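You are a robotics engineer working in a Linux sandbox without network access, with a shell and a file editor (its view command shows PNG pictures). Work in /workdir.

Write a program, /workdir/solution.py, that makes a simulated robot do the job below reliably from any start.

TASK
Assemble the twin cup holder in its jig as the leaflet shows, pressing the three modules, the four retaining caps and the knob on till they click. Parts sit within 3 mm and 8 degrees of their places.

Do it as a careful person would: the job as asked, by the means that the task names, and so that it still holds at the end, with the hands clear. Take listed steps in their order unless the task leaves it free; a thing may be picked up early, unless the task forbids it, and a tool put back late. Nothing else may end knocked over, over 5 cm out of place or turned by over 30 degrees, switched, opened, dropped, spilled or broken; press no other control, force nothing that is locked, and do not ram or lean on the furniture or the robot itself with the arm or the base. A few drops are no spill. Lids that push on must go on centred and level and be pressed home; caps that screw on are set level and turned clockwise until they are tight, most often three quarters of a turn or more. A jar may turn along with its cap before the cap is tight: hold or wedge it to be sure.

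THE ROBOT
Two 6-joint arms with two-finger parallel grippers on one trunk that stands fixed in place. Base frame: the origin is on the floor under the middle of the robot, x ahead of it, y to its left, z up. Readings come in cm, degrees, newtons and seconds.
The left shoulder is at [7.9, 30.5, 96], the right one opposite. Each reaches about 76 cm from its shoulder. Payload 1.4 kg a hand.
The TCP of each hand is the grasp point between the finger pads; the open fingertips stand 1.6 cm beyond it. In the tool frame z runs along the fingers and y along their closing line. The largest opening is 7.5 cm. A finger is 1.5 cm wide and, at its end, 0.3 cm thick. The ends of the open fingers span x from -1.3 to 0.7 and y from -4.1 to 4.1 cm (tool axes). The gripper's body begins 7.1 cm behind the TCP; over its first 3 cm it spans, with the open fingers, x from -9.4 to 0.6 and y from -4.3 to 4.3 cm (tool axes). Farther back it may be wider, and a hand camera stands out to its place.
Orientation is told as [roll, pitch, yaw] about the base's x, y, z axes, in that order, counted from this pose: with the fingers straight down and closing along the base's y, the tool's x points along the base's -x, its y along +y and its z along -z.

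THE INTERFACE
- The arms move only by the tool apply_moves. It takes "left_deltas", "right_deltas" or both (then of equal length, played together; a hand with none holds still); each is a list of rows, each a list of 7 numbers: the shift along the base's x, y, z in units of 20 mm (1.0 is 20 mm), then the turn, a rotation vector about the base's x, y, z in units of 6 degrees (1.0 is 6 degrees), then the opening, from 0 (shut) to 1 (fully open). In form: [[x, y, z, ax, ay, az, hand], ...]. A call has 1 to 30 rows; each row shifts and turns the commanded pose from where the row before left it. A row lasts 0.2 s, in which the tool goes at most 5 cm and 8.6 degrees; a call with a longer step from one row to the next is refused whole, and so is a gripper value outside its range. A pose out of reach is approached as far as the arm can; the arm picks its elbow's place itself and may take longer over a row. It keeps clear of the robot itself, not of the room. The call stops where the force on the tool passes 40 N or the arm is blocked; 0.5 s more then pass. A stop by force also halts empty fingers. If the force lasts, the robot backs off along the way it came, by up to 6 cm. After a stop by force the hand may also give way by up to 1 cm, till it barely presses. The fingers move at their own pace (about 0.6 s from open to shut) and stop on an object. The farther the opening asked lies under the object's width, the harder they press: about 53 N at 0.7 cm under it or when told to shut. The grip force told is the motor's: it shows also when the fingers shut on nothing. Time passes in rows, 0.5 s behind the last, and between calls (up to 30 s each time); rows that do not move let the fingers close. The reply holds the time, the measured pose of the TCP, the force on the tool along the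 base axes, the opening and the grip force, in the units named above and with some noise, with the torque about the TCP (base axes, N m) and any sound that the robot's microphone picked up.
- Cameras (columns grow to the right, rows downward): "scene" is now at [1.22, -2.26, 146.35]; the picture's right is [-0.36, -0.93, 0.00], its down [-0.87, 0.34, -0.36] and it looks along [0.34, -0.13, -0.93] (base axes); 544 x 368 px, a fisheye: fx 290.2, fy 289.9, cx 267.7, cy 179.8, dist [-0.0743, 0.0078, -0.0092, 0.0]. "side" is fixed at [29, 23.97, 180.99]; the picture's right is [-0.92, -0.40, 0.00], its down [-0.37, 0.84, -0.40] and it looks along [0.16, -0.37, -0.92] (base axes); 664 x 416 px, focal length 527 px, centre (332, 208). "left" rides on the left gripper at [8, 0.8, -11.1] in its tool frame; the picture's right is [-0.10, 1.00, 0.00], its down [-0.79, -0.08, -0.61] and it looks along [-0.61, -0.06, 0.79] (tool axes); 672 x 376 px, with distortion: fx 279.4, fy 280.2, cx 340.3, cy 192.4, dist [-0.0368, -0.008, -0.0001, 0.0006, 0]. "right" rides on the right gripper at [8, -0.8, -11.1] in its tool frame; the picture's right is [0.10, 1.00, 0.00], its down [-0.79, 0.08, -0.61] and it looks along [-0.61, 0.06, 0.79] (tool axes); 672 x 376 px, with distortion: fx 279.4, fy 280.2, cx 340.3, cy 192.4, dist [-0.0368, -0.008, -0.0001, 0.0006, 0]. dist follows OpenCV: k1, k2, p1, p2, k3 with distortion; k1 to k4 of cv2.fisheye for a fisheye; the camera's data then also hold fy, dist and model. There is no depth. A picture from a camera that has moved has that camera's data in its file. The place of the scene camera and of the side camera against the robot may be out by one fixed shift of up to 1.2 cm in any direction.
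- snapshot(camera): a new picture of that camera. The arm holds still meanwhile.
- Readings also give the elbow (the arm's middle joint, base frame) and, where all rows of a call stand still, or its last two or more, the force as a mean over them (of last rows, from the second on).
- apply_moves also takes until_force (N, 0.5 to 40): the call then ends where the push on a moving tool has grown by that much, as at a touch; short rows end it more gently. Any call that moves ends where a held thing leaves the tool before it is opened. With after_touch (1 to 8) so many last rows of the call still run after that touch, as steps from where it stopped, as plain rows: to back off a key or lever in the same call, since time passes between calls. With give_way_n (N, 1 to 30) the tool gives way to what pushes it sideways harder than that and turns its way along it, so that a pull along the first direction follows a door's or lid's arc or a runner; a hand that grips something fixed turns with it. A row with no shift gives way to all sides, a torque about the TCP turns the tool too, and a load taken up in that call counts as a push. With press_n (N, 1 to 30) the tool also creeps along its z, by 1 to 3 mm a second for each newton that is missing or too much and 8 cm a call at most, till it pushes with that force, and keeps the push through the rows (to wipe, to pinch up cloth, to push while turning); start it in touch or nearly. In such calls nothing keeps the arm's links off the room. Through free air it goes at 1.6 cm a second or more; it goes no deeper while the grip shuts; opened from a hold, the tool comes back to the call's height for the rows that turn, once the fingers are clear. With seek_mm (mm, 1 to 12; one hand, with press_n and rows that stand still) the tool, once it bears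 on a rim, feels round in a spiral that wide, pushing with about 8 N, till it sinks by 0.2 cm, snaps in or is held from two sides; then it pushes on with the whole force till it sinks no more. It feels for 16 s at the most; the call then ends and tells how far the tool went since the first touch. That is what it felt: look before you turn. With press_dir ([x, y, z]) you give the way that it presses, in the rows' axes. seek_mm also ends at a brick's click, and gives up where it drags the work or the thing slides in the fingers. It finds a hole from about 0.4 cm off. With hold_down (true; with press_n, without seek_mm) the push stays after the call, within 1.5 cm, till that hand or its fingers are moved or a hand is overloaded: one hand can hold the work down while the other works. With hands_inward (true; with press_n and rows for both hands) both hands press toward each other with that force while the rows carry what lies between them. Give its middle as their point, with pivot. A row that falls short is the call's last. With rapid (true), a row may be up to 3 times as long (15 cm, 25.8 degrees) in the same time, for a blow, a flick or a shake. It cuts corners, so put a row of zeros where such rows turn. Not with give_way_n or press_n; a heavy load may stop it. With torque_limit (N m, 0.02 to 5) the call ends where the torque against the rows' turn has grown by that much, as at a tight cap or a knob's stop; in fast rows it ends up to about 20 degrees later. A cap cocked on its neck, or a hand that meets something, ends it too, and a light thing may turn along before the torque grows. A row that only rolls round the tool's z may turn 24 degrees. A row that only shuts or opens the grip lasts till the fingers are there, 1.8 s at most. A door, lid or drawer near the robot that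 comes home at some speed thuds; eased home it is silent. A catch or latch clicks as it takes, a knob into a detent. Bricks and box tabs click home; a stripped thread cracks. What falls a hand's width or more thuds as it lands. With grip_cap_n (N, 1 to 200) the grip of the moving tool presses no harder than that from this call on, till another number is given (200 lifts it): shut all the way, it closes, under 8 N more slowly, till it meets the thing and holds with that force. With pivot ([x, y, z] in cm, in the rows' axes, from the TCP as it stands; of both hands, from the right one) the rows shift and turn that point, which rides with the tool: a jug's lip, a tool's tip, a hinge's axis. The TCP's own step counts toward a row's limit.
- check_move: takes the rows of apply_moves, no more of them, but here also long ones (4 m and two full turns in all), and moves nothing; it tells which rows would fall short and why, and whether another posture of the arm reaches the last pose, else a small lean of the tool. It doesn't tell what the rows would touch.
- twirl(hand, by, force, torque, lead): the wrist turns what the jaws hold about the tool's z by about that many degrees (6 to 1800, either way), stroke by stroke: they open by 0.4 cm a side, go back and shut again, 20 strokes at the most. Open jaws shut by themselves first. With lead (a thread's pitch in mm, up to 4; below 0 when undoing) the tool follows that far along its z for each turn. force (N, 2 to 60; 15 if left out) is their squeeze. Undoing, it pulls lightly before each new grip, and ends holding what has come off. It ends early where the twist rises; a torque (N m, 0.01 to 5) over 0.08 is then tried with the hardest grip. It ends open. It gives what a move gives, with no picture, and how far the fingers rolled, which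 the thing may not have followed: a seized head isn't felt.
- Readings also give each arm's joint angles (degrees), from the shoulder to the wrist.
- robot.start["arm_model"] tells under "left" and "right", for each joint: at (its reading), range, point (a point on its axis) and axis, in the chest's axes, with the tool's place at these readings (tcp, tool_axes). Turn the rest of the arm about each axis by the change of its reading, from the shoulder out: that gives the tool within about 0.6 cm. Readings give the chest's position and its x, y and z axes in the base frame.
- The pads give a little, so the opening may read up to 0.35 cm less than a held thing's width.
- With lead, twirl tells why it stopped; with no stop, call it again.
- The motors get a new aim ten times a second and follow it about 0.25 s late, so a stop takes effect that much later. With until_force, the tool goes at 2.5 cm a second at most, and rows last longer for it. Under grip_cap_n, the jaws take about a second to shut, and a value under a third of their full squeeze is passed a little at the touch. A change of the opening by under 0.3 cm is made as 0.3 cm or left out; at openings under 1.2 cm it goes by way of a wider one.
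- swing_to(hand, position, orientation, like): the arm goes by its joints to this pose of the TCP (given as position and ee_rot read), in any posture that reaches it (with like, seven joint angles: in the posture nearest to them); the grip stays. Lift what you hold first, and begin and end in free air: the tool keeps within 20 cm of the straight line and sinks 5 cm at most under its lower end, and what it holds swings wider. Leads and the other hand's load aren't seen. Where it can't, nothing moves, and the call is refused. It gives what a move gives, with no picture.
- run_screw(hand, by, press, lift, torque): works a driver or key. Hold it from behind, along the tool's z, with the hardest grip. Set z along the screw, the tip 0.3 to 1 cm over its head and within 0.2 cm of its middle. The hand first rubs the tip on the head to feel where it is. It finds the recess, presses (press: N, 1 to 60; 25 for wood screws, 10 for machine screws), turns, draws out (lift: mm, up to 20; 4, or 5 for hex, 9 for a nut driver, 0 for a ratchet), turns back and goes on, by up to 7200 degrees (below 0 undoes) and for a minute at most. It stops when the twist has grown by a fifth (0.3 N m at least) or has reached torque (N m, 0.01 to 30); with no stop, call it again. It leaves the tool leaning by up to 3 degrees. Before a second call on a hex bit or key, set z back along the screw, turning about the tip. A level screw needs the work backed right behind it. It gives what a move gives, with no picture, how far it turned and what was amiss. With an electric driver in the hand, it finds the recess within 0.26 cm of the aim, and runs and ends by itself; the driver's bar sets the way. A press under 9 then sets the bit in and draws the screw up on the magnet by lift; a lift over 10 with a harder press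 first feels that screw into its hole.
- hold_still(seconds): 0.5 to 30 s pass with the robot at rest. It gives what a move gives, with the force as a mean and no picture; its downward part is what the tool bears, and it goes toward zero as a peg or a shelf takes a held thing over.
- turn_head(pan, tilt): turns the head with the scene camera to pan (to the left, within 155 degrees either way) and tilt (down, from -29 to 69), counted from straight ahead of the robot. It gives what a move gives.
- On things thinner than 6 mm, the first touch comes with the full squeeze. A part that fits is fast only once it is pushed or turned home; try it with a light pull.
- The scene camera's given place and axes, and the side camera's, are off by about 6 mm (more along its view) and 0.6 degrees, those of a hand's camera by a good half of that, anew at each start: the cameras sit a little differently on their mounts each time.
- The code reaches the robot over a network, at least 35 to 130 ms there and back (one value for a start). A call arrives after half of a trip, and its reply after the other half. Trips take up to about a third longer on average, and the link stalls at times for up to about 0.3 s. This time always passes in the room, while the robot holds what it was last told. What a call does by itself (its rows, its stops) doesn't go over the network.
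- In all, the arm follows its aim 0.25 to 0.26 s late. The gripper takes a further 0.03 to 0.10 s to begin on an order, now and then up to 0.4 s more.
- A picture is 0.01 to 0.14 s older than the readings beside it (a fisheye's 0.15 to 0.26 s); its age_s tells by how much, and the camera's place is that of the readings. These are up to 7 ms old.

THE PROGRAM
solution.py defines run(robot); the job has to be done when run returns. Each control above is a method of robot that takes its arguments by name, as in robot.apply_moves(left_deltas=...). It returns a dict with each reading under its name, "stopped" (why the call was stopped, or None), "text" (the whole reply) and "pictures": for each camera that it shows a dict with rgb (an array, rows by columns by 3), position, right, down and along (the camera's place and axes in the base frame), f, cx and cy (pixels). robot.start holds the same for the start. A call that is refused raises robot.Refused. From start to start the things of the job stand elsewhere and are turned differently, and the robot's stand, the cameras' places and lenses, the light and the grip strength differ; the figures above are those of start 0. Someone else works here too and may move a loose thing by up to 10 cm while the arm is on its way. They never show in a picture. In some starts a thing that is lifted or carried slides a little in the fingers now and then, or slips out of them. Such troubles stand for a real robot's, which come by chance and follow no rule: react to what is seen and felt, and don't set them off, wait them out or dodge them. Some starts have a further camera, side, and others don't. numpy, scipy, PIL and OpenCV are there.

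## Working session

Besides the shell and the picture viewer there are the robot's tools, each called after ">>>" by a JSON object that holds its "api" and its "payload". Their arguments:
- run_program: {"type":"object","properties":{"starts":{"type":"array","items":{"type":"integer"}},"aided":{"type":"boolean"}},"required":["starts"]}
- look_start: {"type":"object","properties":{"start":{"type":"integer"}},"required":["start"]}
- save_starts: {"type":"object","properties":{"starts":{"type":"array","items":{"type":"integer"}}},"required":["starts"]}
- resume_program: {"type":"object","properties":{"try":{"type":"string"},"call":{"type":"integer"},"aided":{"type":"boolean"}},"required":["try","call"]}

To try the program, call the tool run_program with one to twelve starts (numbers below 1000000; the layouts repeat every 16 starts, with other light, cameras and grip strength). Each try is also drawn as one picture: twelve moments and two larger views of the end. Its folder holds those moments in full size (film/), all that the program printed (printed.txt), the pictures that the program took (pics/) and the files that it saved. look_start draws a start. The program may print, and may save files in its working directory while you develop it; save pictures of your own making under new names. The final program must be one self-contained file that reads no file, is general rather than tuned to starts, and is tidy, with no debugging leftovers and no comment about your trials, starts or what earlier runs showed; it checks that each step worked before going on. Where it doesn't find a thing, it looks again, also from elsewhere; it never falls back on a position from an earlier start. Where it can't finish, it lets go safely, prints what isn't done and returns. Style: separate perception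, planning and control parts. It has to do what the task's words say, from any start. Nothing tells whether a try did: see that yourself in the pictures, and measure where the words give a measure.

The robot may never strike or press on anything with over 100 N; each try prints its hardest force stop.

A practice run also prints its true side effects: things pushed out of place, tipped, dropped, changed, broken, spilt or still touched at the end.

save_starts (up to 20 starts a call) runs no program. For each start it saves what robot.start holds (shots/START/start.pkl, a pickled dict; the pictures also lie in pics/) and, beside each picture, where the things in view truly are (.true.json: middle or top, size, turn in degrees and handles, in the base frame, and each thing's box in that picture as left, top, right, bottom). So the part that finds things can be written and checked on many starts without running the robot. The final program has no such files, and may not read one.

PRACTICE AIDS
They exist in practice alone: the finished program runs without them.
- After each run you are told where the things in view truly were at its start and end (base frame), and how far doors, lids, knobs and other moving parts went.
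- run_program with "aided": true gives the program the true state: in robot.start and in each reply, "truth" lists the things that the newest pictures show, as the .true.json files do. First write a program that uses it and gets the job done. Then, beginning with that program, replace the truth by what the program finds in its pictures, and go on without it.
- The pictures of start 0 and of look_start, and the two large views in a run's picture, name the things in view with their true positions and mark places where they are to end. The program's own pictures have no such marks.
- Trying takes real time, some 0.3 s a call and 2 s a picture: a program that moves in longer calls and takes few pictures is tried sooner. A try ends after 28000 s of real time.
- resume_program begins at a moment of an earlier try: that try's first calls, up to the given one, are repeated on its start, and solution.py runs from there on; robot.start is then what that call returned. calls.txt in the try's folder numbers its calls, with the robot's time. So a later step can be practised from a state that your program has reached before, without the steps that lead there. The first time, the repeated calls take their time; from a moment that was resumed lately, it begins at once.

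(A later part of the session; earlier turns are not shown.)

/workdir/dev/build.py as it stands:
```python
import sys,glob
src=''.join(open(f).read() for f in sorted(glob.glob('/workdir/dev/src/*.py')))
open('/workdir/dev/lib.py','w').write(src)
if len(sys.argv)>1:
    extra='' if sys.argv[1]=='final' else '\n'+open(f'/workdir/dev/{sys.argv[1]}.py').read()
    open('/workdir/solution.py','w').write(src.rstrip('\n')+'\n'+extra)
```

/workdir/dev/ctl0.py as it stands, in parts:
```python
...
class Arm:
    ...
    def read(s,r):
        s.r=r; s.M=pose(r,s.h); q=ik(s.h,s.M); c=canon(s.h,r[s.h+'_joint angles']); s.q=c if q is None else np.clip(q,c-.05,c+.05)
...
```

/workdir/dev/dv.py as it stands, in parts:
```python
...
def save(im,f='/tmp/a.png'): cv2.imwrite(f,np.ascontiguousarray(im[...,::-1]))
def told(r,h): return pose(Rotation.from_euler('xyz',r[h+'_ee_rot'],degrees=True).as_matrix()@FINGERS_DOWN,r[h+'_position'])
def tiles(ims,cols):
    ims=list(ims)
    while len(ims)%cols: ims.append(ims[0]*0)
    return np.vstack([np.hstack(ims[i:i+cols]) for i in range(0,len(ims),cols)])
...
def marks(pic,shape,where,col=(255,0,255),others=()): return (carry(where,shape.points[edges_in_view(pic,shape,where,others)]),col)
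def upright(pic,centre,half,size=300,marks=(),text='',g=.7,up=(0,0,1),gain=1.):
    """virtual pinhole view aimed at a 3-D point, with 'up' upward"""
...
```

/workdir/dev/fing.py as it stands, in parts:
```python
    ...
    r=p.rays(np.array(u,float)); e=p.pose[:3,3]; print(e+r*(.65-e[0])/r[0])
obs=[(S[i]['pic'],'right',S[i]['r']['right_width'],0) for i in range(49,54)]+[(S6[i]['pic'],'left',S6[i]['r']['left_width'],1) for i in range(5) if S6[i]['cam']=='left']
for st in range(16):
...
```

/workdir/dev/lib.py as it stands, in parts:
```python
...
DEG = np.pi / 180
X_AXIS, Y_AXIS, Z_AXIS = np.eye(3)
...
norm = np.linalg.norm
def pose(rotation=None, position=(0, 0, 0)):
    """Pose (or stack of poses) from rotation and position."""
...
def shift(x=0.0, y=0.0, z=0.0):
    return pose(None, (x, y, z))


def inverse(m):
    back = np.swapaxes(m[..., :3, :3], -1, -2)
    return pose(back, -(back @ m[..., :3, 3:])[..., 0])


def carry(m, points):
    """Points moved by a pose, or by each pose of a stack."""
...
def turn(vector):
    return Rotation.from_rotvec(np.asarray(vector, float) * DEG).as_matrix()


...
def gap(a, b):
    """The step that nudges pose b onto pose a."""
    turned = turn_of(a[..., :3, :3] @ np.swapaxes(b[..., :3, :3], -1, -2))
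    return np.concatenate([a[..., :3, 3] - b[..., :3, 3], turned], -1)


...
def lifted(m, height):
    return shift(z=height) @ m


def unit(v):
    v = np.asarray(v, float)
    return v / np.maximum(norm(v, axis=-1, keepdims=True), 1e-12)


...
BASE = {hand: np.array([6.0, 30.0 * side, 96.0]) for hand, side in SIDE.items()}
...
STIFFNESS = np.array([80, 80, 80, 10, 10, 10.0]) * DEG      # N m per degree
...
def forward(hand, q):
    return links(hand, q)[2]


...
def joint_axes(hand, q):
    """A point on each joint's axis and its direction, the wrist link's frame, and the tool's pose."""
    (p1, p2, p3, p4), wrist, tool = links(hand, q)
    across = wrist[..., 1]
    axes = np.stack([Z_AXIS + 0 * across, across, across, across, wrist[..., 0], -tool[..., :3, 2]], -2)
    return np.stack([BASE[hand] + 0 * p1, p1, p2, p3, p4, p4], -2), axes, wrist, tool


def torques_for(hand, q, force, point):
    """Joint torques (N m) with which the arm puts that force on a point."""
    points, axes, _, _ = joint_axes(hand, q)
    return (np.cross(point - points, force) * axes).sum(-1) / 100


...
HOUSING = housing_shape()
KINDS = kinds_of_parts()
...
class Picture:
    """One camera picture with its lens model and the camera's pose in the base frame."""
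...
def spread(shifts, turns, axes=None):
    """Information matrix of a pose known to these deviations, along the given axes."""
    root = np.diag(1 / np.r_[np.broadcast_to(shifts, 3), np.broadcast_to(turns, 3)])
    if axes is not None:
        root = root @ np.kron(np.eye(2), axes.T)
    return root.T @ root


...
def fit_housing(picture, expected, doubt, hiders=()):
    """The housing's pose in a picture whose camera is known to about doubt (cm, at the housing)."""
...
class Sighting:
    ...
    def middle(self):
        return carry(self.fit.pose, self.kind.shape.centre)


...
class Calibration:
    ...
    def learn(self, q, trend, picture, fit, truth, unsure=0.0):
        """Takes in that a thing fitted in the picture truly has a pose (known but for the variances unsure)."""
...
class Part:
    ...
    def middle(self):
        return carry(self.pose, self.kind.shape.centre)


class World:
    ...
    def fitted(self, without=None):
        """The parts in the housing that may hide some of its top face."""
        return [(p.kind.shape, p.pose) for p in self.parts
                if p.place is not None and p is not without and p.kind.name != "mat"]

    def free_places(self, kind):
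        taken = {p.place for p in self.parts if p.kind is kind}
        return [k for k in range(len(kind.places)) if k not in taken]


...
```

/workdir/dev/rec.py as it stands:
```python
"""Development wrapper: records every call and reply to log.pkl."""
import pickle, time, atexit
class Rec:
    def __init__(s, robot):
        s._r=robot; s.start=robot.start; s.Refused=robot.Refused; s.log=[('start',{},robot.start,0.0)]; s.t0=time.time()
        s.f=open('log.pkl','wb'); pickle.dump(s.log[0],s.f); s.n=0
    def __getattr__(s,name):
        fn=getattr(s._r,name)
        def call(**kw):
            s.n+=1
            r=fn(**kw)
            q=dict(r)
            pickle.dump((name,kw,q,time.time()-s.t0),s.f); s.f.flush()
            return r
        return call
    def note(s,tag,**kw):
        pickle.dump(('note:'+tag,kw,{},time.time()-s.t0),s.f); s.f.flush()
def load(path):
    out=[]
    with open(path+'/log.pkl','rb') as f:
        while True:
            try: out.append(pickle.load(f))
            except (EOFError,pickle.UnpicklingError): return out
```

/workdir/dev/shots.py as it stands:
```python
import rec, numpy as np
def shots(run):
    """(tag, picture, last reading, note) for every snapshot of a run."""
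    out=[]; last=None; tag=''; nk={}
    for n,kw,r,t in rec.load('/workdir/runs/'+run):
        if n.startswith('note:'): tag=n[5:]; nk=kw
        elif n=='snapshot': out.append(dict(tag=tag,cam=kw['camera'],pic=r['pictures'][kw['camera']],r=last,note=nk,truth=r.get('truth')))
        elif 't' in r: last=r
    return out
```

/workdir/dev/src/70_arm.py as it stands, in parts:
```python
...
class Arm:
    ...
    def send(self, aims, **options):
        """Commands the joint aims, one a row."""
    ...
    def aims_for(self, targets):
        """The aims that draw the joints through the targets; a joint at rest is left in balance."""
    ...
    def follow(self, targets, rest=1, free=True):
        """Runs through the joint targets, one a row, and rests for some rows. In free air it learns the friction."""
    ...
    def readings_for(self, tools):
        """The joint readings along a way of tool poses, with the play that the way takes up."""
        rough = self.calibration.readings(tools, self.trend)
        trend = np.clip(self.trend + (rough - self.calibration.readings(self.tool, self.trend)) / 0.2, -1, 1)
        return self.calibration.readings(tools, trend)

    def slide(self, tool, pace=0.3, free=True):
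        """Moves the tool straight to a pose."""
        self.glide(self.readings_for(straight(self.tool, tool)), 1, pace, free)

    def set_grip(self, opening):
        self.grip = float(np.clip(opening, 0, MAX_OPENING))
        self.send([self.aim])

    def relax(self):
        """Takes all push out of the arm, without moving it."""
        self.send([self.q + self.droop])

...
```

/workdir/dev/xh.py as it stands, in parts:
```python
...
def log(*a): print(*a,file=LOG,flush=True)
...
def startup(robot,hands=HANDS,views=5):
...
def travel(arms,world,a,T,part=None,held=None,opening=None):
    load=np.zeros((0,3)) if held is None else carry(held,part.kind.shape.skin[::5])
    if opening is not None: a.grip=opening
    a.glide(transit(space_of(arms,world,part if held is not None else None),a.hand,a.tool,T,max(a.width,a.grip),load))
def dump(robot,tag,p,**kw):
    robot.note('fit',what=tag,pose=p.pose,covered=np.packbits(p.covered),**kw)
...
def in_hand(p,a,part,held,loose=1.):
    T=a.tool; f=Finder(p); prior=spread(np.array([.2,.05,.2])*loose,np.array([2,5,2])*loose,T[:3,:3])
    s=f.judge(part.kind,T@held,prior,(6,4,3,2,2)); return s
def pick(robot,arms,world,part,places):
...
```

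```bash
cd /workdir/dev; cat > vf.py <<'E'
"""python vf.py RUN idx,idx,... [half] [nomarks]: crops of the fits noted in a run"""
from dv import *
def fits(run):
    out=[]; last=None
    for n,kw,r,t in rec.load('/workdir/runs/'+run):
        if n=='snapshot': last=r['pictures'][kw['camera']]
        if n=='note:fit':
            p=Picture(last,kw['pose']); p.covered=np.unpackbits(kw['covered'])[:p.covered.size].reshape(p.covered.shape); out.append((kw,p))
    return out
def shape(n): return HOUSING if n=='H' else KINDS[n].shape
def view(kw,p,half=None,size=330,mk=True,text=''):
    B=[(shape(n),w) for n,w in kw['bodies']]; s,w=B[0]
    M=[marks(p,a,b,c,[x for x in B if x[0] is not a]) for (a,b),c in zip(B,[(255,0,255),(0,255,0),(0,255,255)]*3)] if mk else []
    return upright(p,carry(w,s.centre),half or s.radius*1.3+1,size,M,text+kw['what'],up=(0,0,1) if abs(unit(w[:3,3]-p.pose[:3,3])[2])<.97 else -p.pose[:3,1])
if __name__=='__main__':
    ims=[]
    for spec in sys.argv[1].split('+'):
        run,idx=spec.split(':'); F=fits(run)
        for i in (range(len(F)) if idx=='all' else map(int,idx.split(','))): ims.append(view(*F[i],float(sys.argv[2]) if len(sys.argv)>2 and float(sys.argv[2]) else None,int(sys.argv[4]) if len(sys.argv)>4 else 330,len(sys.argv)<4 or sys.argv[3]=='1',f'{i} '))
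    save(tiles(ims,min(len(ims),4 if len(ims)<13 else 6)))
E
python vf.py 012_start0:1,2,3,4,6,7+012_start10:2,3,4,5,6,14
```

```text
(no output)
```

View /tmp/a.png

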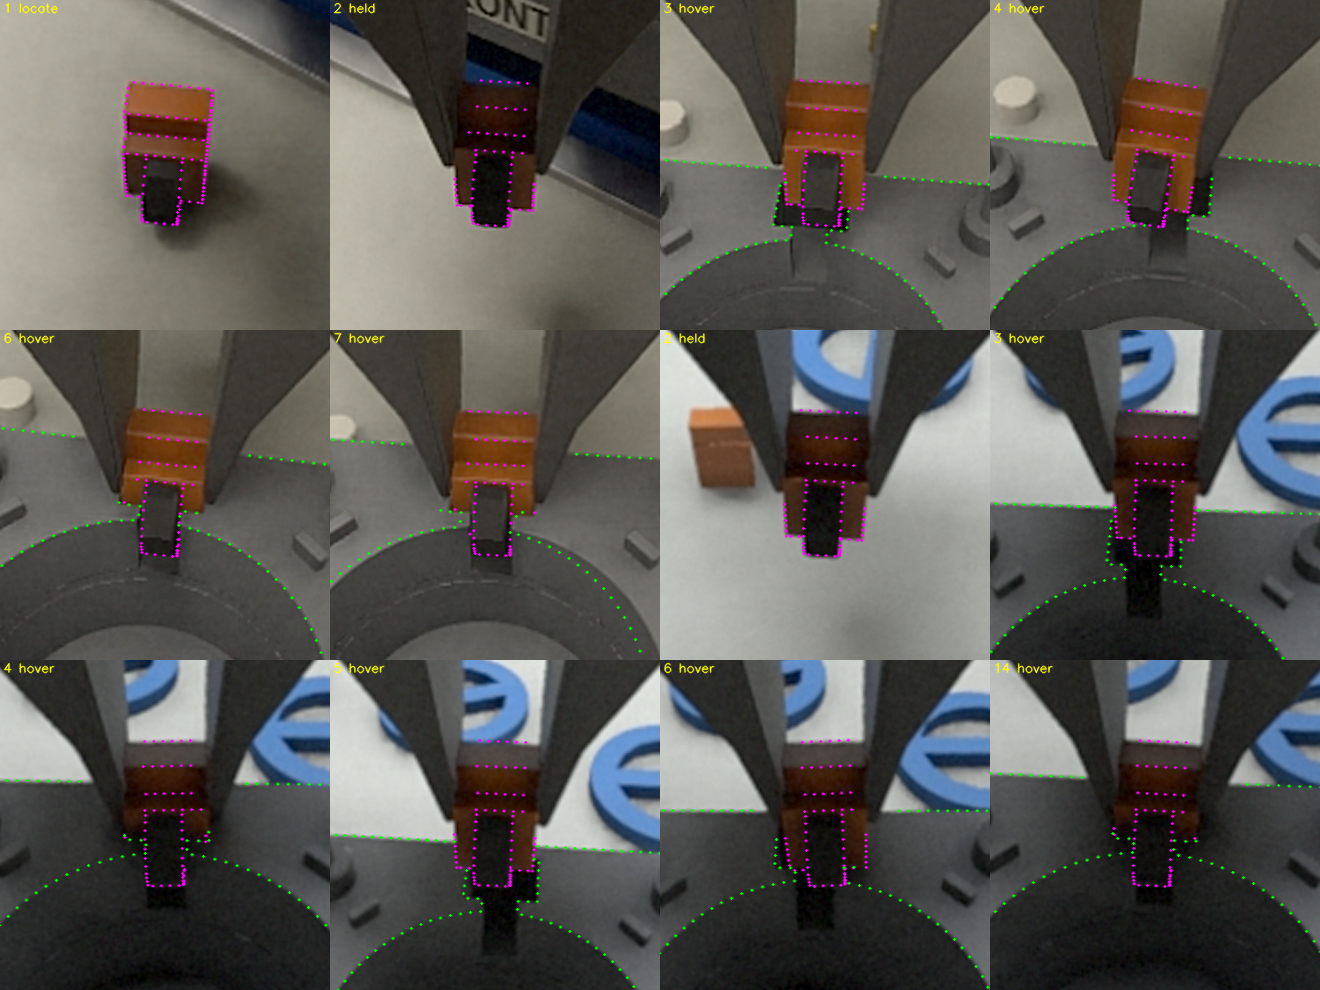

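```bash
cd /workdir/dev; cat > t.py <<'E'
from dv import *
L=rec.load('/workdir/runs/012_start0')
for n,kw,r,t in L:
    if 't' in r and 80<r['t']<112:
        d=np.array(kw.get('right_deltas',[[0]*7]))
        print(n,r['t'],len(d),d[:,:3].sum(0)*2,r.get('right_position'),r.get('right_ee_rot'),r.get('right_wrist_force'),r.get('right_width'),r['text'][-230:].replace('\n',' ') if 'seek_mm' in kw else '')
    elif n=='snapshot' and 'pictures' in r and 70<t<130: print('snap',[round(x,2) for x in r['pictures']['right']['position']],[(x['centre'],x['tilt']) for x in r['truth'] if 'finger' in x['name'] and x['centre'][2]>77])
E
python t.py
```

```text
snap [np.float64(50.09), np.float64(-18.77), np.float64(93.21)] [([50.9, -27.5, 81.5], 6)]
snap [np.float64(49.85), np.float64(-18.55), np.float64(94.1)] [([50.5, -27.5, 82.5], 5)]
apply_moves 80.9 3 [0 0 0] [50.78, -28.24, 81.94] [5.3, -7.7, -92.2] [-0.3, -0.5, 2.2] 1.71 .0] chest axes: [[1.0, 0.0, 0.0001], [0.0, 1.0, 0.0], [-0.0001, 0.0, 1.0]] head pan, tilt: [-21.2, 68.8] stopped in row 3 (right hand): it sank and bears again, or is held from two sides; the commanded pose is now the measured one
swing_to 81.6 1 [0 0 0] [50.78, -28.2, 81.98] [5.3, -7.7, -92.2] [-1.0, 0.4, 1.4] 1.71 
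snap [np.float64(49.42), np.float64(-18.74), np.float64(91.78)] [([50.4, -27.5, 80.2], 4)]
apply_moves 83.9 8 [0.52 0.45 4.22] [50.72, -27.71, 83.78] [4.0, -8.5, -93.5] [-0.2, 1.8, -5.0] 1.71 
snap [np.float64(49.84), np.float64(-18.1), np.float64(93.48)] [([50.4, -27.2, 81.8], 3)]
apply_moves 87.1 12 [-0.55  0.24 -2.12] [50.54, -27.27, 84.08] [1.5, -11.7, -94.8] [-5.9, -0.5, -2.9] 1.71 
apply_moves 106.4 3 [0 0 0] [51.31, -27.98, 82.82] [4.9, -12.3, -95.3] [5.7, 0.8, 10.1] 1.71 's z of: [20.0, -220.0] the right tool went since the first touch: [0.03, -0.1, -0.24] chest position: [-0.01, 0.02, 96.0] chest axes: [[1.0, 0.0, 0.0001], [0.0, 1.0, -0.0001], [-0.0001, 0.0001, 1.0]] head pan, tilt: [-21.2, 68.8]
swing_to 107.2 1 [0 0 0] [51.3, -27.92, 83.02] [5.0, -12.4, -95.0] [-3.6, 0.5, -0.4] 1.71 
snap [np.float64(50.51), np.float64(-17.63), np.float64(92.02)] [([51.0, -27.4, 81.2], 1)]
```

```bash
cd /workdir/dev
python - <<'E'
p='src/70_arm.py'; s=open(p).read()
s=s.replace('''    def set_grip(self''','''    def wrist_step(self, point, offset, yaw=0.0):
        """The step of shoulder and wrist that shifts a point on the tool and turns it about the vertical."""
        points, axes, _, tool = joint_axes(self.hand, self.q + self.calibration.values[9:15])
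        slopes = np.c_[np.cross(axes, carry(tool, point) - points) * DEG, axes[:, 2]]
        step = np.zeros(6)
        step[[1, 3, 4, 5]] = np.linalg.solve(slopes[[1, 3, 4, 5]].T, np.r_[offset, yaw])
        return step

    def trim(self, held, goal, tolerance=0.08, tries=6):
        """Brings a frame that rides on the tool to a pose, with the joints that move most finely."""
        for _ in range(tries):
            error = gap(goal, self.tool @ held)
            if norm(error[:3]) > 0.7 or norm(error[3:5]) > 1.5:
                self.slide(goal @ inverse(held), 0.15)
            elif norm(error[:3] * (1, 1, 0.5)) > tolerance or abs(error[5]) > 0.7:
                step = self.wrist_step(held[:3, 3], error[:3], error[5])
                self.follow([self.q + step * (np.abs(step) > (0, 0.1, 0, 0.08, 0.08, 0.4))] * 2, 0)
            else:
                return True
        return False

    def push(self, targets, forces, point, rest=1):
        """Runs through the joint targets while a point on the tool puts the forces (N) on what it touches."""
        aims = [aim + torques_for(self.hand, q, force, carry(forward(self.hand, q), point)) / STIFFNESS
                for aim, q, force in zip(self.aims_for(targets), targets, forces)]
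        self.send(aims + aims[-1:] * rest)

    def set_grip(self''')
open(p,'w').write(s)
s=open('xh.py').read()
s=s.replace("prior=spread(np.array([.2,.05,.2])*loose,np.array([2,5,2])*loose,T[:3,:3])","prior=spread(np.array([.15,.03,.15])*loose,np.array([.3,3,.3])*loose,T[:3,:3])")
open('xh.py','w').write(s)
E
cat > exp_pick.py <<'E'
exec(open('/workdir/dev/xh.py').read())
def run(robot):
    robot=rec.Rec(robot); arms,world=startup(robot,['right'],4); H=world.housing
    K=KINDS['grip finger']; part=min((p for p in world.parts if p.kind is K),key=lambda p:abs(norm(p.middle[:2]-BASE['right'][:2])-42))
    a,m,held=pick(robot,arms,world,part,world.free_places(K)); goal=m.goal; rng=np.random.default_rng(0)
    def look():
        p=a.look(); s=in_hand(p,a,part,held,.4); f=fit_housing(p,H,.3,[(K.shape,s.fit.pose)]+world.fitted()); T=a.tool
        dump(robot,'hover',p,bodies=[(K.name,s.fit.pose),('H',f.pose)]); new=inverse(T)@s.fit.pose
        if f.support>.7: a.calibration.learn(a.q,a.trend,p,f,H); return new,a.tool@inverse(T)@f.pose@inverse(H)
        log('bad look'); return held,np.eye(4)
    for trial in range(10):
        sy=rng.choice([-1,1]); tau=(7,5)[trial%2]; corner=np.array([-.65,.9*sy,0]); way=np.array([-1,sy,0.]); c=held@shift(*corner)
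        tilt=lambda k: pose(turn(np.cross(Z_AXIS,way)*tau*k))
        at=lambda off,z,k,back=0: off@goal@shift(*(corner-way*back+Z_AXIS*(K.entry+z)))@tilt(k)
        T=at(np.eye(4),.7,1,.2)@inverse(c)
        if trial==0: travel(arms,world,a,T,part,held)
        else: a.slide(T,.2)
        held,off=look(); c=held@shift(*corner); t=a.reply['t']
        rel=lambda: gap(inverse(at(off,0,0))@a.tool@c,np.eye(4))
        ok=a.trim(c,at(off,.35,1,.2)); log('trial',trial,tau,sy,'trim',ok,round(a.reply['t']-t,1),rel())
        w=(off@goal)[:3,:3]@unit(way); P=c[:3,3]; e=at(off,-.12,1,.2)[:3,3]-carry(a.tool,P)
        q1=a.q+a.wrist_step(P,e)*[0,1,0,0,0,0]; q2=q1+a.wrist_step(P,w*.35-Z_AXIS*.1)*[0,1,0,1,1,0]; q2[1]=max(q2[1],q1[1]+.05); D=-Z_AXIS
        a.push([(a.q+q1)/2,q1,q1],[0*D,.7*D,1.5*D],P,0); log('  down',rel())
        a.push([a.q+(q2-q1)+np.array([0,.03,0,0,0,0])]*4,[1.5*D+1*w,1.5*D+2*w,2*D+2.5*w,4*D+2.5*w],P,0); log('  bias',rel())
        z=rel()[2]; ks=[.8,.6,.4,.2,0,0,0]; zs=[z-.03,z-.08,z-.15,z-.25,z-.4,min(z-.6,-.8),-1.05]; fs=[2.5,2.5,2,1.5,.5,0,0]
        Q=a.readings_for(np.array([at(off,z,k)@inverse(c) for z,k in zip(zs,ks)])); a.push(Q,[4*D+f*w for f in fs],P); log('  in  ',rel(),a.reply[a.hand+'_wrist_force'])
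        a.relax(); old=held; held,off=look(); c=held@shift(*corner); log('  seen',rel(),'slip',gap(held,old))
        a.slide(lifted(a.tool,2.2),.2,False)
    log(a.friction,a.droop)
E
python build.py exp_pick
```

```text
(no output)
```

>>> {"api": "run_program", "payload": {"starts": [0,10], "aided": true}}

```text
start 0: the program ran to its end; ended at 197 s after 151 calls; force stops 0; side effects: ch grip0 is still touched; picture: runs/013_start0/film.png
truly, at the start (base frame, cm): blue well mat middle [41.3, 3.1, 74.4], turned 157.0 degrees; white light ring middle [59.1, 2.6, 74.4], turned 18.0 degrees; blue well mat middle [44.0, 15.5, 74.4], turned 63.0 degrees; white light ring middle [65.6, -39.3, 74.4], turned 86.0 degrees; orange grip finger middle [38.9, -21.6, 75.4], turned 28.0 degrees; orange grip finger middle [69.2, 7.1, 75.4], turned 62.0 degrees; orange grip finger middle [51.4, 11.9, 75.4], turned -92.0 degrees; orange grip finger middle [70.3, -1.2, 75.4], turned 152.0 degrees; orange grip finger middle [50.3, 7.5, 75.4], turned -14.0 degrees; orange grip finger middle [62.9, 13.5, 75.4], turned 179.0 degrees; black trim bezel middle [67.0, -17.5, 74.4], turned -90.0 degrees; black charger module middle [55.8, -44.2, 75.0], turned 15.0 degrees; yellow lamp module middle [47.7, -41.3, 74.7], turned -141.0 degrees; green dimmer module middle [38.2, -29.1, 74.9], turned -49.0 degrees; silver dimmer knob middle [35.8, -34.9, 74.7], turned -1.0 degrees; white retaining cap middle [35.6, -39.1, 74.6], turned 57.0 degrees
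truly, at the end (base frame, cm): blue well mat middle [41.3, 3.1, 74.4], turned 157.0 degrees; white light ring middle [59.1, 2.6, 74.4], turned 18.0 degrees; blue well mat middle [44.0, 15.5, 74.4], turned 63.0 degrees; white light ring middle [65.6, -39.3, 74.4], turned 86.0 degrees; orange grip finger middle [50.2, -28.0, 84.6], turned -91.0 degrees; orange grip finger middle [69.2, 7.1, 75.4], turned 62.0 degrees; orange grip finger middle [51.4, 11.9, 75.4], turned -92.0 degrees; orange grip finger middle [70.3, -1.2, 75.4], turned 152.0 degrees; orange grip finger middle [50.3, 7.5, 75.4], turned -14.0 degrees; orange grip finger middle [62.9, 13.5, 75.4], turned 179.0 degrees; black trim bezel middle [67.0, -17.5, 74.4], turned -90.0 degrees; black charger module middle [55.8, -44.2, 75.0], turned 15.0 degrees; yellow lamp module middle [47.7, -41.3, 74.7], turned -141.0 degrees; green dimmer module middle [38.2, -29.1, 74.9], turned -49.0 degrees; silver dimmer knob middle [35.8, -34.9, 74.7], turned -1.0 degrees; white retaining cap middle [35.6, -39.1, 74.6], turned 57.0 degrees

start 10: the program ran to its end; ended at 186 s after 145 calls; force stops 0; side effects: ch grip3 is still touched; picture: runs/013_start10/film.png
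truly, at the start (base frame, cm): blue well mat middle [47.5, 2.4, 74.4], turned 110.0 degrees; white light ring middle [68.3, -4.7, 74.4], turned -99.0 degrees; blue well mat middle [57.3, -2.5, 74.4], turned -90.0 degrees; white light ring middle [71.4, -43.2, 74.4], turned -94.0 degrees; orange grip finger middle [39.7, 4.2, 75.4], turned -148.0 degrees; orange grip finger middle [42.1, -6.3, 75.4], turned 132.0 degrees; orange grip finger middle [65.4, 9.3, 75.4], turned -82.0 degrees; orange grip finger middle [36.3, -1.3, 75.4], turned 26.0 degrees; orange grip finger middle [50.5, 12.4, 75.4], turned 178.0 degrees; orange grip finger middle [35.2, 11.0, 75.4], turned -127.0 degrees; black trim bezel middle [68.7, -22.8, 74.4], turned -91.0 degrees; black charger module middle [46.7, -44.4, 75.0], turned 113.0 degrees; yellow lamp module middle [62.2, -40.2, 74.7], turned -171.0 degrees; green dimmer module middle [41.7, -50.8, 74.9], turned -10.0 degrees; silver dimmer knob middle [38.0, -41.1, 74.7], turned 168.0 degrees; white retaining cap middle [60.7, -55.3, 74.6], turned 118.0 degrees
truly, at the end (base frame, cm): blue well mat middle [47.5, 2.4, 74.4], turned 110.0 degrees; white light ring middle [68.3, -4.7, 74.4], turned -99.0 degrees; blue well mat middle [57.3, -2.5, 74.4], turned -90.0 degrees; white light ring middle [71.4, -43.2, 74.4], turned -94.0 degrees; orange grip finger middle [39.7, 4.2, 75.4], turned -148.0 degrees; orange grip finger middle [42.1, -6.3, 75.4], turned 132.0 degrees; orange grip finger middle [65.4, 9.3, 75.4], turned -82.0 degrees; orange grip finger middle [50.2, -12.7, 82.3], turned 91.0 degrees; orange grip finger middle [50.5, 12.4, 75.4], turned 178.0 degrees; orange grip finger middle [35.2, 11.0, 75.4], turned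 -127.0 degrees; black trim bezel middle [68.7, -22.8, 74.4], turned -91.0 degrees; black charger module middle [46.7, -44.4, 75.0], turned 113.0 degrees; yellow lamp module middle [62.2, -40.2, 74.7], turned -171.0 degrees; green dimmer module middle [41.7, -50.8, 74.9], turned -10.0 degrees; silver dimmer knob middle [38.0, -41.1, 74.7], turned 168.0 degrees; white retaining cap middle [60.7, -55.3, 74.6], turned 118.0 degrees
```

```bash
cd /workdir/runs; grep -v -e cal -e locate 013_start0/out.txt | cut -c1-130;  grep -e trial -e seen 013_start10/out.txt | cut -c1-130
```

```text
pick right lean 11 cost 0.6 place 3 [ 0.08  0.07 -1.76  0.06 -0.19  0.29] [0.15 0.08 0.09 0.   0.08 0.12]
grip 1.74 1.8 53.7 [0.14 0.08 0.12 0.01 0.07 0.06]
held 0.13 74 1.74 [-0.01  0.01 -0.03 -0.03 -1.3  -0.08]
trial 0 7 1 trim True 2.6 [ 0.24 -0.14  0.3  -6.99 -6.7   0.12]
  down [ 0.28  0.03 -0.23 -6.32 -6.68  0.12]
  bias [ 0.06  0.34 -0.36 -5.59 -6.3  -0.06]
  in   [ 0.09  0.07 -0.31 -0.05 -0.73 -0.16] [-1.6, -1.4, 13.6]
  seen [ 0.14  0.03 -0.05 -0.06 -0.6   0.28] slip [-0.    0.   -0.    0.01 -0.25 -0.  ]
trial 1 5 1 trim True 5.0 [ 0.23 -0.16  0.28 -4.62 -4.25  0.18]
  down [ 0.22  0.05 -0.24 -3.95 -4.33  0.1 ]
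  bias [-0.09  0.32 -0.37 -3.26 -3.86 -0.08]
  in   [-0.01  0.04 -0.35  0.01 -0.48 -0.19] [-0.4, -1.6, 11.7]
  seen [ 0.04  0.02 -0.06 -0.05 -1.15  0.03] slip [ 0.03  0.    0.    0.01  0.52 -0.  ]
trial 2 7 1 trim True 0.0 [ 0.24 -0.23  0.41 -6.58 -6.57  0.28]
  down [ 0.24  0.03 -0.27 -5.82 -6.52  0.19]
  bias [ 0.05  0.36 -0.4  -5.09 -6.12  0.09]
  in   [ 0.06  0.02 -0.34 -0.22 -0.68 -0.07] [-1.2, -1.9, 13.1]
  seen [ 0.14  0.03 -0.05 -0.26 -1.05  0.16] slip [ 0.    0.    0.    0.01  0.16 -0.  ]
trial 3 5 -1 trim False 5.9 [ 0.23  0.02  0.36  5.05 -4.91  0.09]
  down [ 0.2   0.27 -0.18  5.76 -4.84  0.04]
  bias [-0.24 -0.25 -0.73  4.96 -4.02 -0.07]
  in   [-0.14  0.03 -1.23  0.24 -0.09  0.16] [1.1, -1.1, -0.3]
  seen [-0.08  0.02 -1.22  0.19 -0.43 -0.15] slip [ 0.01  0.01 -0.01  0.02  0.27  0.02]
trial 4 7 -1 trim False 10.7 [ 0.02  0.3   0.19  7.46 -6.2   0.41]
  down [-0.04  0.43 -0.32  8.07 -6.07  0.37]
  bias [-0.54 -0.12 -0.6   7.13 -4.78  0.48]
  in   [-0.42  0.23 -1.08  0.69  0.67  0.14] [-0.6, -0.5, 0.5]
bad look
  seen [-0.56  0.06  0.09  3.8  -0.82  0.1 ] slip [0. 0. 0. 0. 0. 0.]
bad look
trial 5 5 -1 trim False 6.6 [-0.24  0.21  0.35  5.01 -4.34 -0.24]
  down [-0.25  0.28  0.16  5.19 -4.29 -0.24]
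  bias [-0.52 -0.03  0.17  4.65 -3.7  -0.28]
  in   [-0.29  0.07 -0.26  0.48 -0.17 -0.14] [1.6, -2.0, 12.3]
bad look
  seen [-0.26  0.14 -0.02  0.5  -0.25 -0.14] slip [0. 0. 0. 0. 0. 0.]
bad look
trial 6 7 -1 trim False 8.4 [-0.25  0.08  0.36  6.93 -6.23 -0.22]
  down [-0.34 -0.01  0.24  6.96 -6.16 -0.32]
  bias [-0.66 -0.39  0.19  6.32 -5.25 -0.18]
  in   [-0.52 -0.21 -0.25 -0.02  0.25 -0.55] [3.5, -3.1, 13.2]
bad look
  seen [-0.57 -0.17  0.01 -0.08  0.19 -0.54] slip [0. 0. 0. 0. 0. 0.]
trial 7 5 -1 trim False 6.1 [ 0.24  0.31  0.18  4.71 -4.15  0.12]
  down [ 0.24  0.43 -0.13  5.08 -4.17  0.1 ]
  bias [-0.04  0.11 -0.18  4.54 -3.65 -0.02]
  in   [ 0.03  0.23 -0.33  0.46 -0.63 -0.14] [2.3, -2.2, 12.0]
bad look
  seen [-0.33 -0.01  1.29  0.46 -0.5  -0.2 ] slip [0. 0. 0. 0. 0. 0.]
trial 8 7 -1 trim False 6.0 [ 0.26  0.26  0.28  6.45 -6.2   0.11]
  down [ 0.31  0.38 -0.17  6.97 -6.31  0.09]
  bias [ 0.06  0.12 -0.28  6.47 -5.82  0.03]
  in   [ 0.11  0.23 -0.33  0.48 -0.89  0.02] [2.6, -0.7, 12.5]
  seen [ 0.15  0.25  0.03  0.47 -1.25  0.17] slip [-0.    0.    0.   -0.    0.24 -0.01]
trial 9 5 1 trim False 6.6 [ 0.22 -0.16  0.26 -4.48 -5.06  0.19]
  down [ 0.2   0.   -0.17 -3.98 -5.14  0.07]
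  bias [-0.11  0.43 -0.31 -3.02 -4.53 -0.03]
  in   [-0.16  0.34 -0.27  0.49 -0.73 -0.03] [-0.9, -1.4, 10.8]
  seen [ 0.02  0.01 -0.04  0.54 -1.07  2.12] slip [ 0.01 -0.   -0.01  0.    0.33 -0.  ]
[0.4  1.41 0.9  1.   0.99 0.79] [-0.05 -0.27  0.06 -0.12  0.38 -0.02]
trial 0 7 1 trim False 8.4 [-0.03  0.22  0.02 -6.3  -6.58  0.21]
  seen [-0.68  1.06 -0.11  1.78  1.14  0.98] slip [0.01 0.02 0.02 0.04 0.15 0.02]
trial 1 5 1 trim True 3.0 [ 0.19 -0.18  0.23 -5.49 -4.98  0.12]
  seen [-0.   -0.09 -0.23  0.04 -0.82  0.45] slip [ 0.02  0.    0.02  0.01  0.23 -0.  ]
trial 2 7 1 trim True 3.0 [ 0.19 -0.21  0.37 -7.04 -6.38 -0.  ]
  seen [-0.21 -0.04 -1.31 -0.97 -0.26 -0.03] slip [0.01 0.01 0.01 0.02 0.15 0.02]
trial 3 5 -1 trim False 5.8 [ 0.16  0.09  0.16  4.24 -4.59 -0.23]
  seen [ 0.07 -0.07 -0.24 -0.06 -0.59 -0.52] slip [-0.   -0.    0.   -0.01 -0.   -0.01]
trial 4 7 -1 trim True 3.0 [ 0.24  0.2   0.22  5.99 -6.39  0.21]
  seen [ 0.14 -0.06 -0.25 -0.09 -0.82 -0.11] slip [ 0.   -0.    0.01 -0.    0.14 -0.01]
trial 5 5 -1 trim False 6.0 [ 0.26  0.14  0.26  4.09 -4.37  0.09]
  seen [-0.04 -0.08 -0.25  0.04 -0.26  0.19] slip [-0.   -0.01  0.01 -0.01  0.15 -0.01]
trial 6 7 -1 trim True 2.0 [ 0.25  0.18  0.3   6.42 -6.66 -0.02]
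  seen [ 0.07 -0.06 -0.26  0.13 -0.19 -0.26] slip [ 0.01 -0.    0.   -0.01  0.19 -0.01]
trial 7 5 -1 trim True 1.2 [ 0.22  0.18  0.28  4.71 -4.42 -0.28]
  seen [ 0.01 -0.25 -0.23 -0.28 -0.48 -0.08] slip [ 0.01 -0.01 -0.   -0.01  0.28 -0.01]
trial 8 7 -1 trim False 6.1 [ 0.21  0.16  0.37  6.61 -6.77 -0.16]
  seen [ 0.1  -0.23 -0.26 -0.06 -0.04  0.13] slip [ 0.01 -0.   -0.01 -0.01 -0.05 -0.  ]
trial 9 5 1 trim True 4.9 [ 0.18 -0.25  0.29 -5.21 -4.77  0.16]
  seen [-0.28 -0.05 -1.39 -0.34  0.19  0.68] slip [-0.01 -0.    0.02 -0.01  0.01 -0.  ]
```

```bash
cd /workdir/dev; python vf.py 013_start0:3,4,6,10,11,12+013_start10:6,10,12,16,18,20 2.2; grep -A4 -e "trial [1478]" ../runs/013_start10/out.txt | cut -c1-100
```

```text
trial 1 5 1 trim True 3.0 [ 0.19 -0.18  0.23 -5.49 -4.98  0.12]
  down [ 0.28 -0.25 -0.31 -5.99 -5.27  0.09]
  bias [-0.06  0.07 -0.39 -5.35 -4.58  0.12]
  in   [ 0.01 -0.04 -0.48  0.07 -0.35  0.26] [-0.9, 0.9, 10.9]
  seen [-0.   -0.09 -0.23  0.04 -0.82  0.45] slip [ 0.02  0.    0.02  0.01  0.23 -0.  ]
--
trial 4 7 -1 trim True 3.0 [ 0.24  0.2   0.22  5.99 -6.39  0.21]
  down [ 0.33 -0.01 -0.48  5.26 -6.72  0.26]
  bias [ 0.17 -0.31 -0.6   4.63 -6.47  0.37]
  in   [ 0.2  -0.1  -0.33 -0.13 -0.64 -0.06] [-2.0, 0.2, 1.0]
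  seen [ 0.14 -0.06 -0.25 -0.09 -0.82 -0.11] slip [ 0.   -0.    0.01 -0.    0.14 -0.01]
--
trial 7 5 -1 trim True 1.2 [ 0.22  0.18  0.28  4.71 -4.42 -0.28]
  down [ 0.4   0.02 -0.41  3.98 -4.84 -0.27]
  bias [ 0.17 -0.34 -0.52  3.22 -4.57 -0.04]
  in   [ 0.02 -0.22 -0.26 -0.1  -0.11 -0.08] [-2.5, -1.3, -0.2]
  seen [ 0.01 -0.25 -0.23 -0.28 -0.48 -0.08] slip [ 0.01 -0.01 -0.   -0.01  0.28 -0.01]
trial 8 7 -1 trim False 6.1 [ 0.21  0.16  0.37  6.61 -6.77 -0.16]
  down [ 0.4  -0.05 -0.4   5.77 -7.24 -0.16]
  bias [ 0.05 -0.47 -0.52  5.07 -6.94  0.2 ]
  in   [ 0.13 -0.27 -0.29 -0.05 -0.06  0.1 ] [-3.9, -1.1, 0.4]
  seen [ 0.1  -0.23 -0.26 -0.06 -0.04  0.13] slip [ 0.01 -0.   -0.01 -0.01 -0.05 -0.  ]
```

View /tmp/a.png

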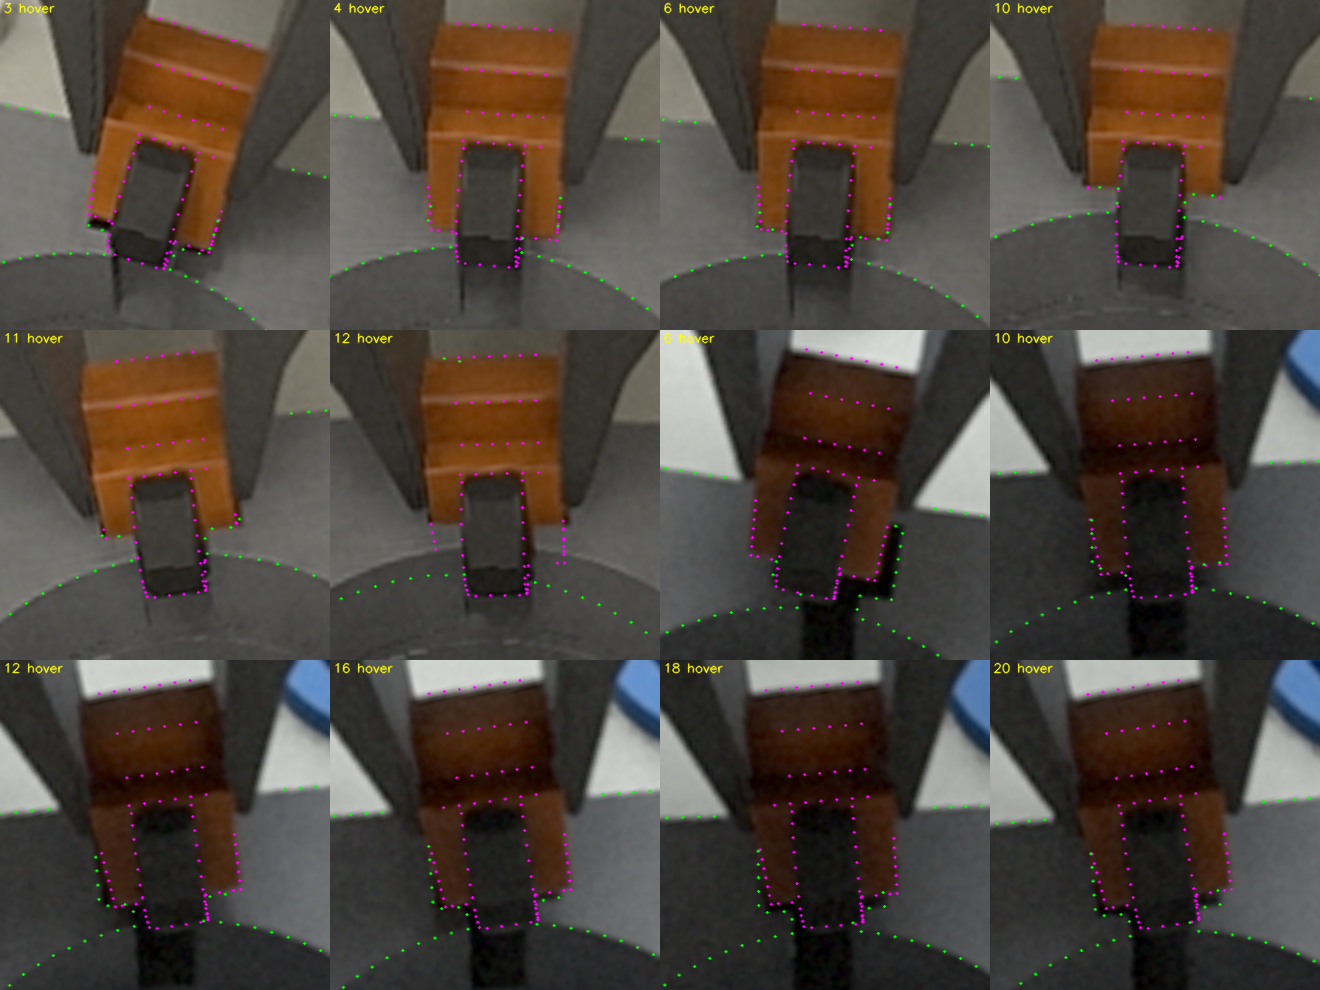

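```bash
cd /workdir/dev; cat > t.py <<'E'
from dv import *
K=KINDS['grip finger']; S=K.shape
i=np.abs(S.tangents[:,1])>.9; print(np.unique(S.points[i][:,[0,2]].round(2),axis=0,return_counts=True))
for run in ('013_start0','013_start10'):
    L=rec.load('/workdir/runs/'+run); H=[kw['H'] for n,kw,r,t in L if n=='note:H'][0]; out=[]
    for n,kw,r,t in L:
        if n=='snapshot': tr=r['truth']
        if n=='note:fit':
            w=kw['bodies'][0][1]
            if kw['what']=='hover': w=H@inverse(kw['bodies'][1][1])@w
            c=carry(w,S.centre); T=min((x for x in tr if 'finger' in x['name']),key=lambda x:norm(np.array(x['centre'])-c),default=None)
            if T: out.append(f"{kw['what'][:4]} {c-T['centre']} z{T['centre'][2]}")
    print(run,' | '.join(out[:14]))
E
python t.py
```

```text
(array([[-0.65, -0.  ],
       [-0.65,  2.86],
       [ 0.15,  2.05],
       [ 0.15,  2.86],
       [ 0.65, -0.  ],
       [ 0.65,  2.05],
       [ 0.75,  0.11],
       [ 0.75,  1.95],
       [ 1.21,  0.23],
       [ 1.21,  1.83],
       [ 1.55,  0.57],
       [ 1.55,  1.49],
       [ 1.67,  1.03]]), array([9, 9, 9, 9, 9, 9, 4, 4, 4, 4, 4, 4, 4]))
013_start0 loca [-0.37 -0.35 -0.12] z75.4 | loca [-0.36 -0.42 -0.09] z75.4 | held [-0.43 -0.45  0.06] z79.4 | hove [-0.41 -0.31 -0.07] z82.2 | hove [-0.37 -0.26 -0.01] z81.4 | hove [-0.35 -0.22 -0.03] z82.0 | hove [-0.36 -0.19 -0.01] z81.4 | hove [-0.39 -0.22 -0.04] z82.1 | hove [-0.37 -0.18  0.01] z81.4 | hove [-0.32 -0.2  -0.02] z82.4 | hove [-0.44 -0.18  0.02] z80.2 | hove [-0.59 -0.04 -1.09] z81.5 | hove [-0.45 11.87 -0.39] z81.6 | hove [-0.29 11.66 -0.51] z81.9
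013_start10 loca [2.13 1.48 0.19] z75.4 | loca [ 0.88  0.95 -0.08] z75.4 | loca [ 0.91  0.91 -0.06] z75.4 | held [0.88 1.02 0.02] z79.2 | hove [ 0.74  0.64 -0.19] z82.3 | hove [ 0.75  0.58 -0.23] z81.5 | hove [ 0.7   0.58 -0.22] z82.8 | hove [ 0.71  0.58 -0.18] z81.4 | hove [ 0.7   0.57 -0.21] z82.7 | hove [ 0.89  0.68 -0.16] z80.3 | hove [ 0.89  0.7  -0.19] z81.9 | hove [ 0.92  0.71 -0.2 ] z81.4 | hove [ 0.94  0.62 -0.22] z82.1 | hove [ 0.94  0.65 -0.2 ] z81.4
```

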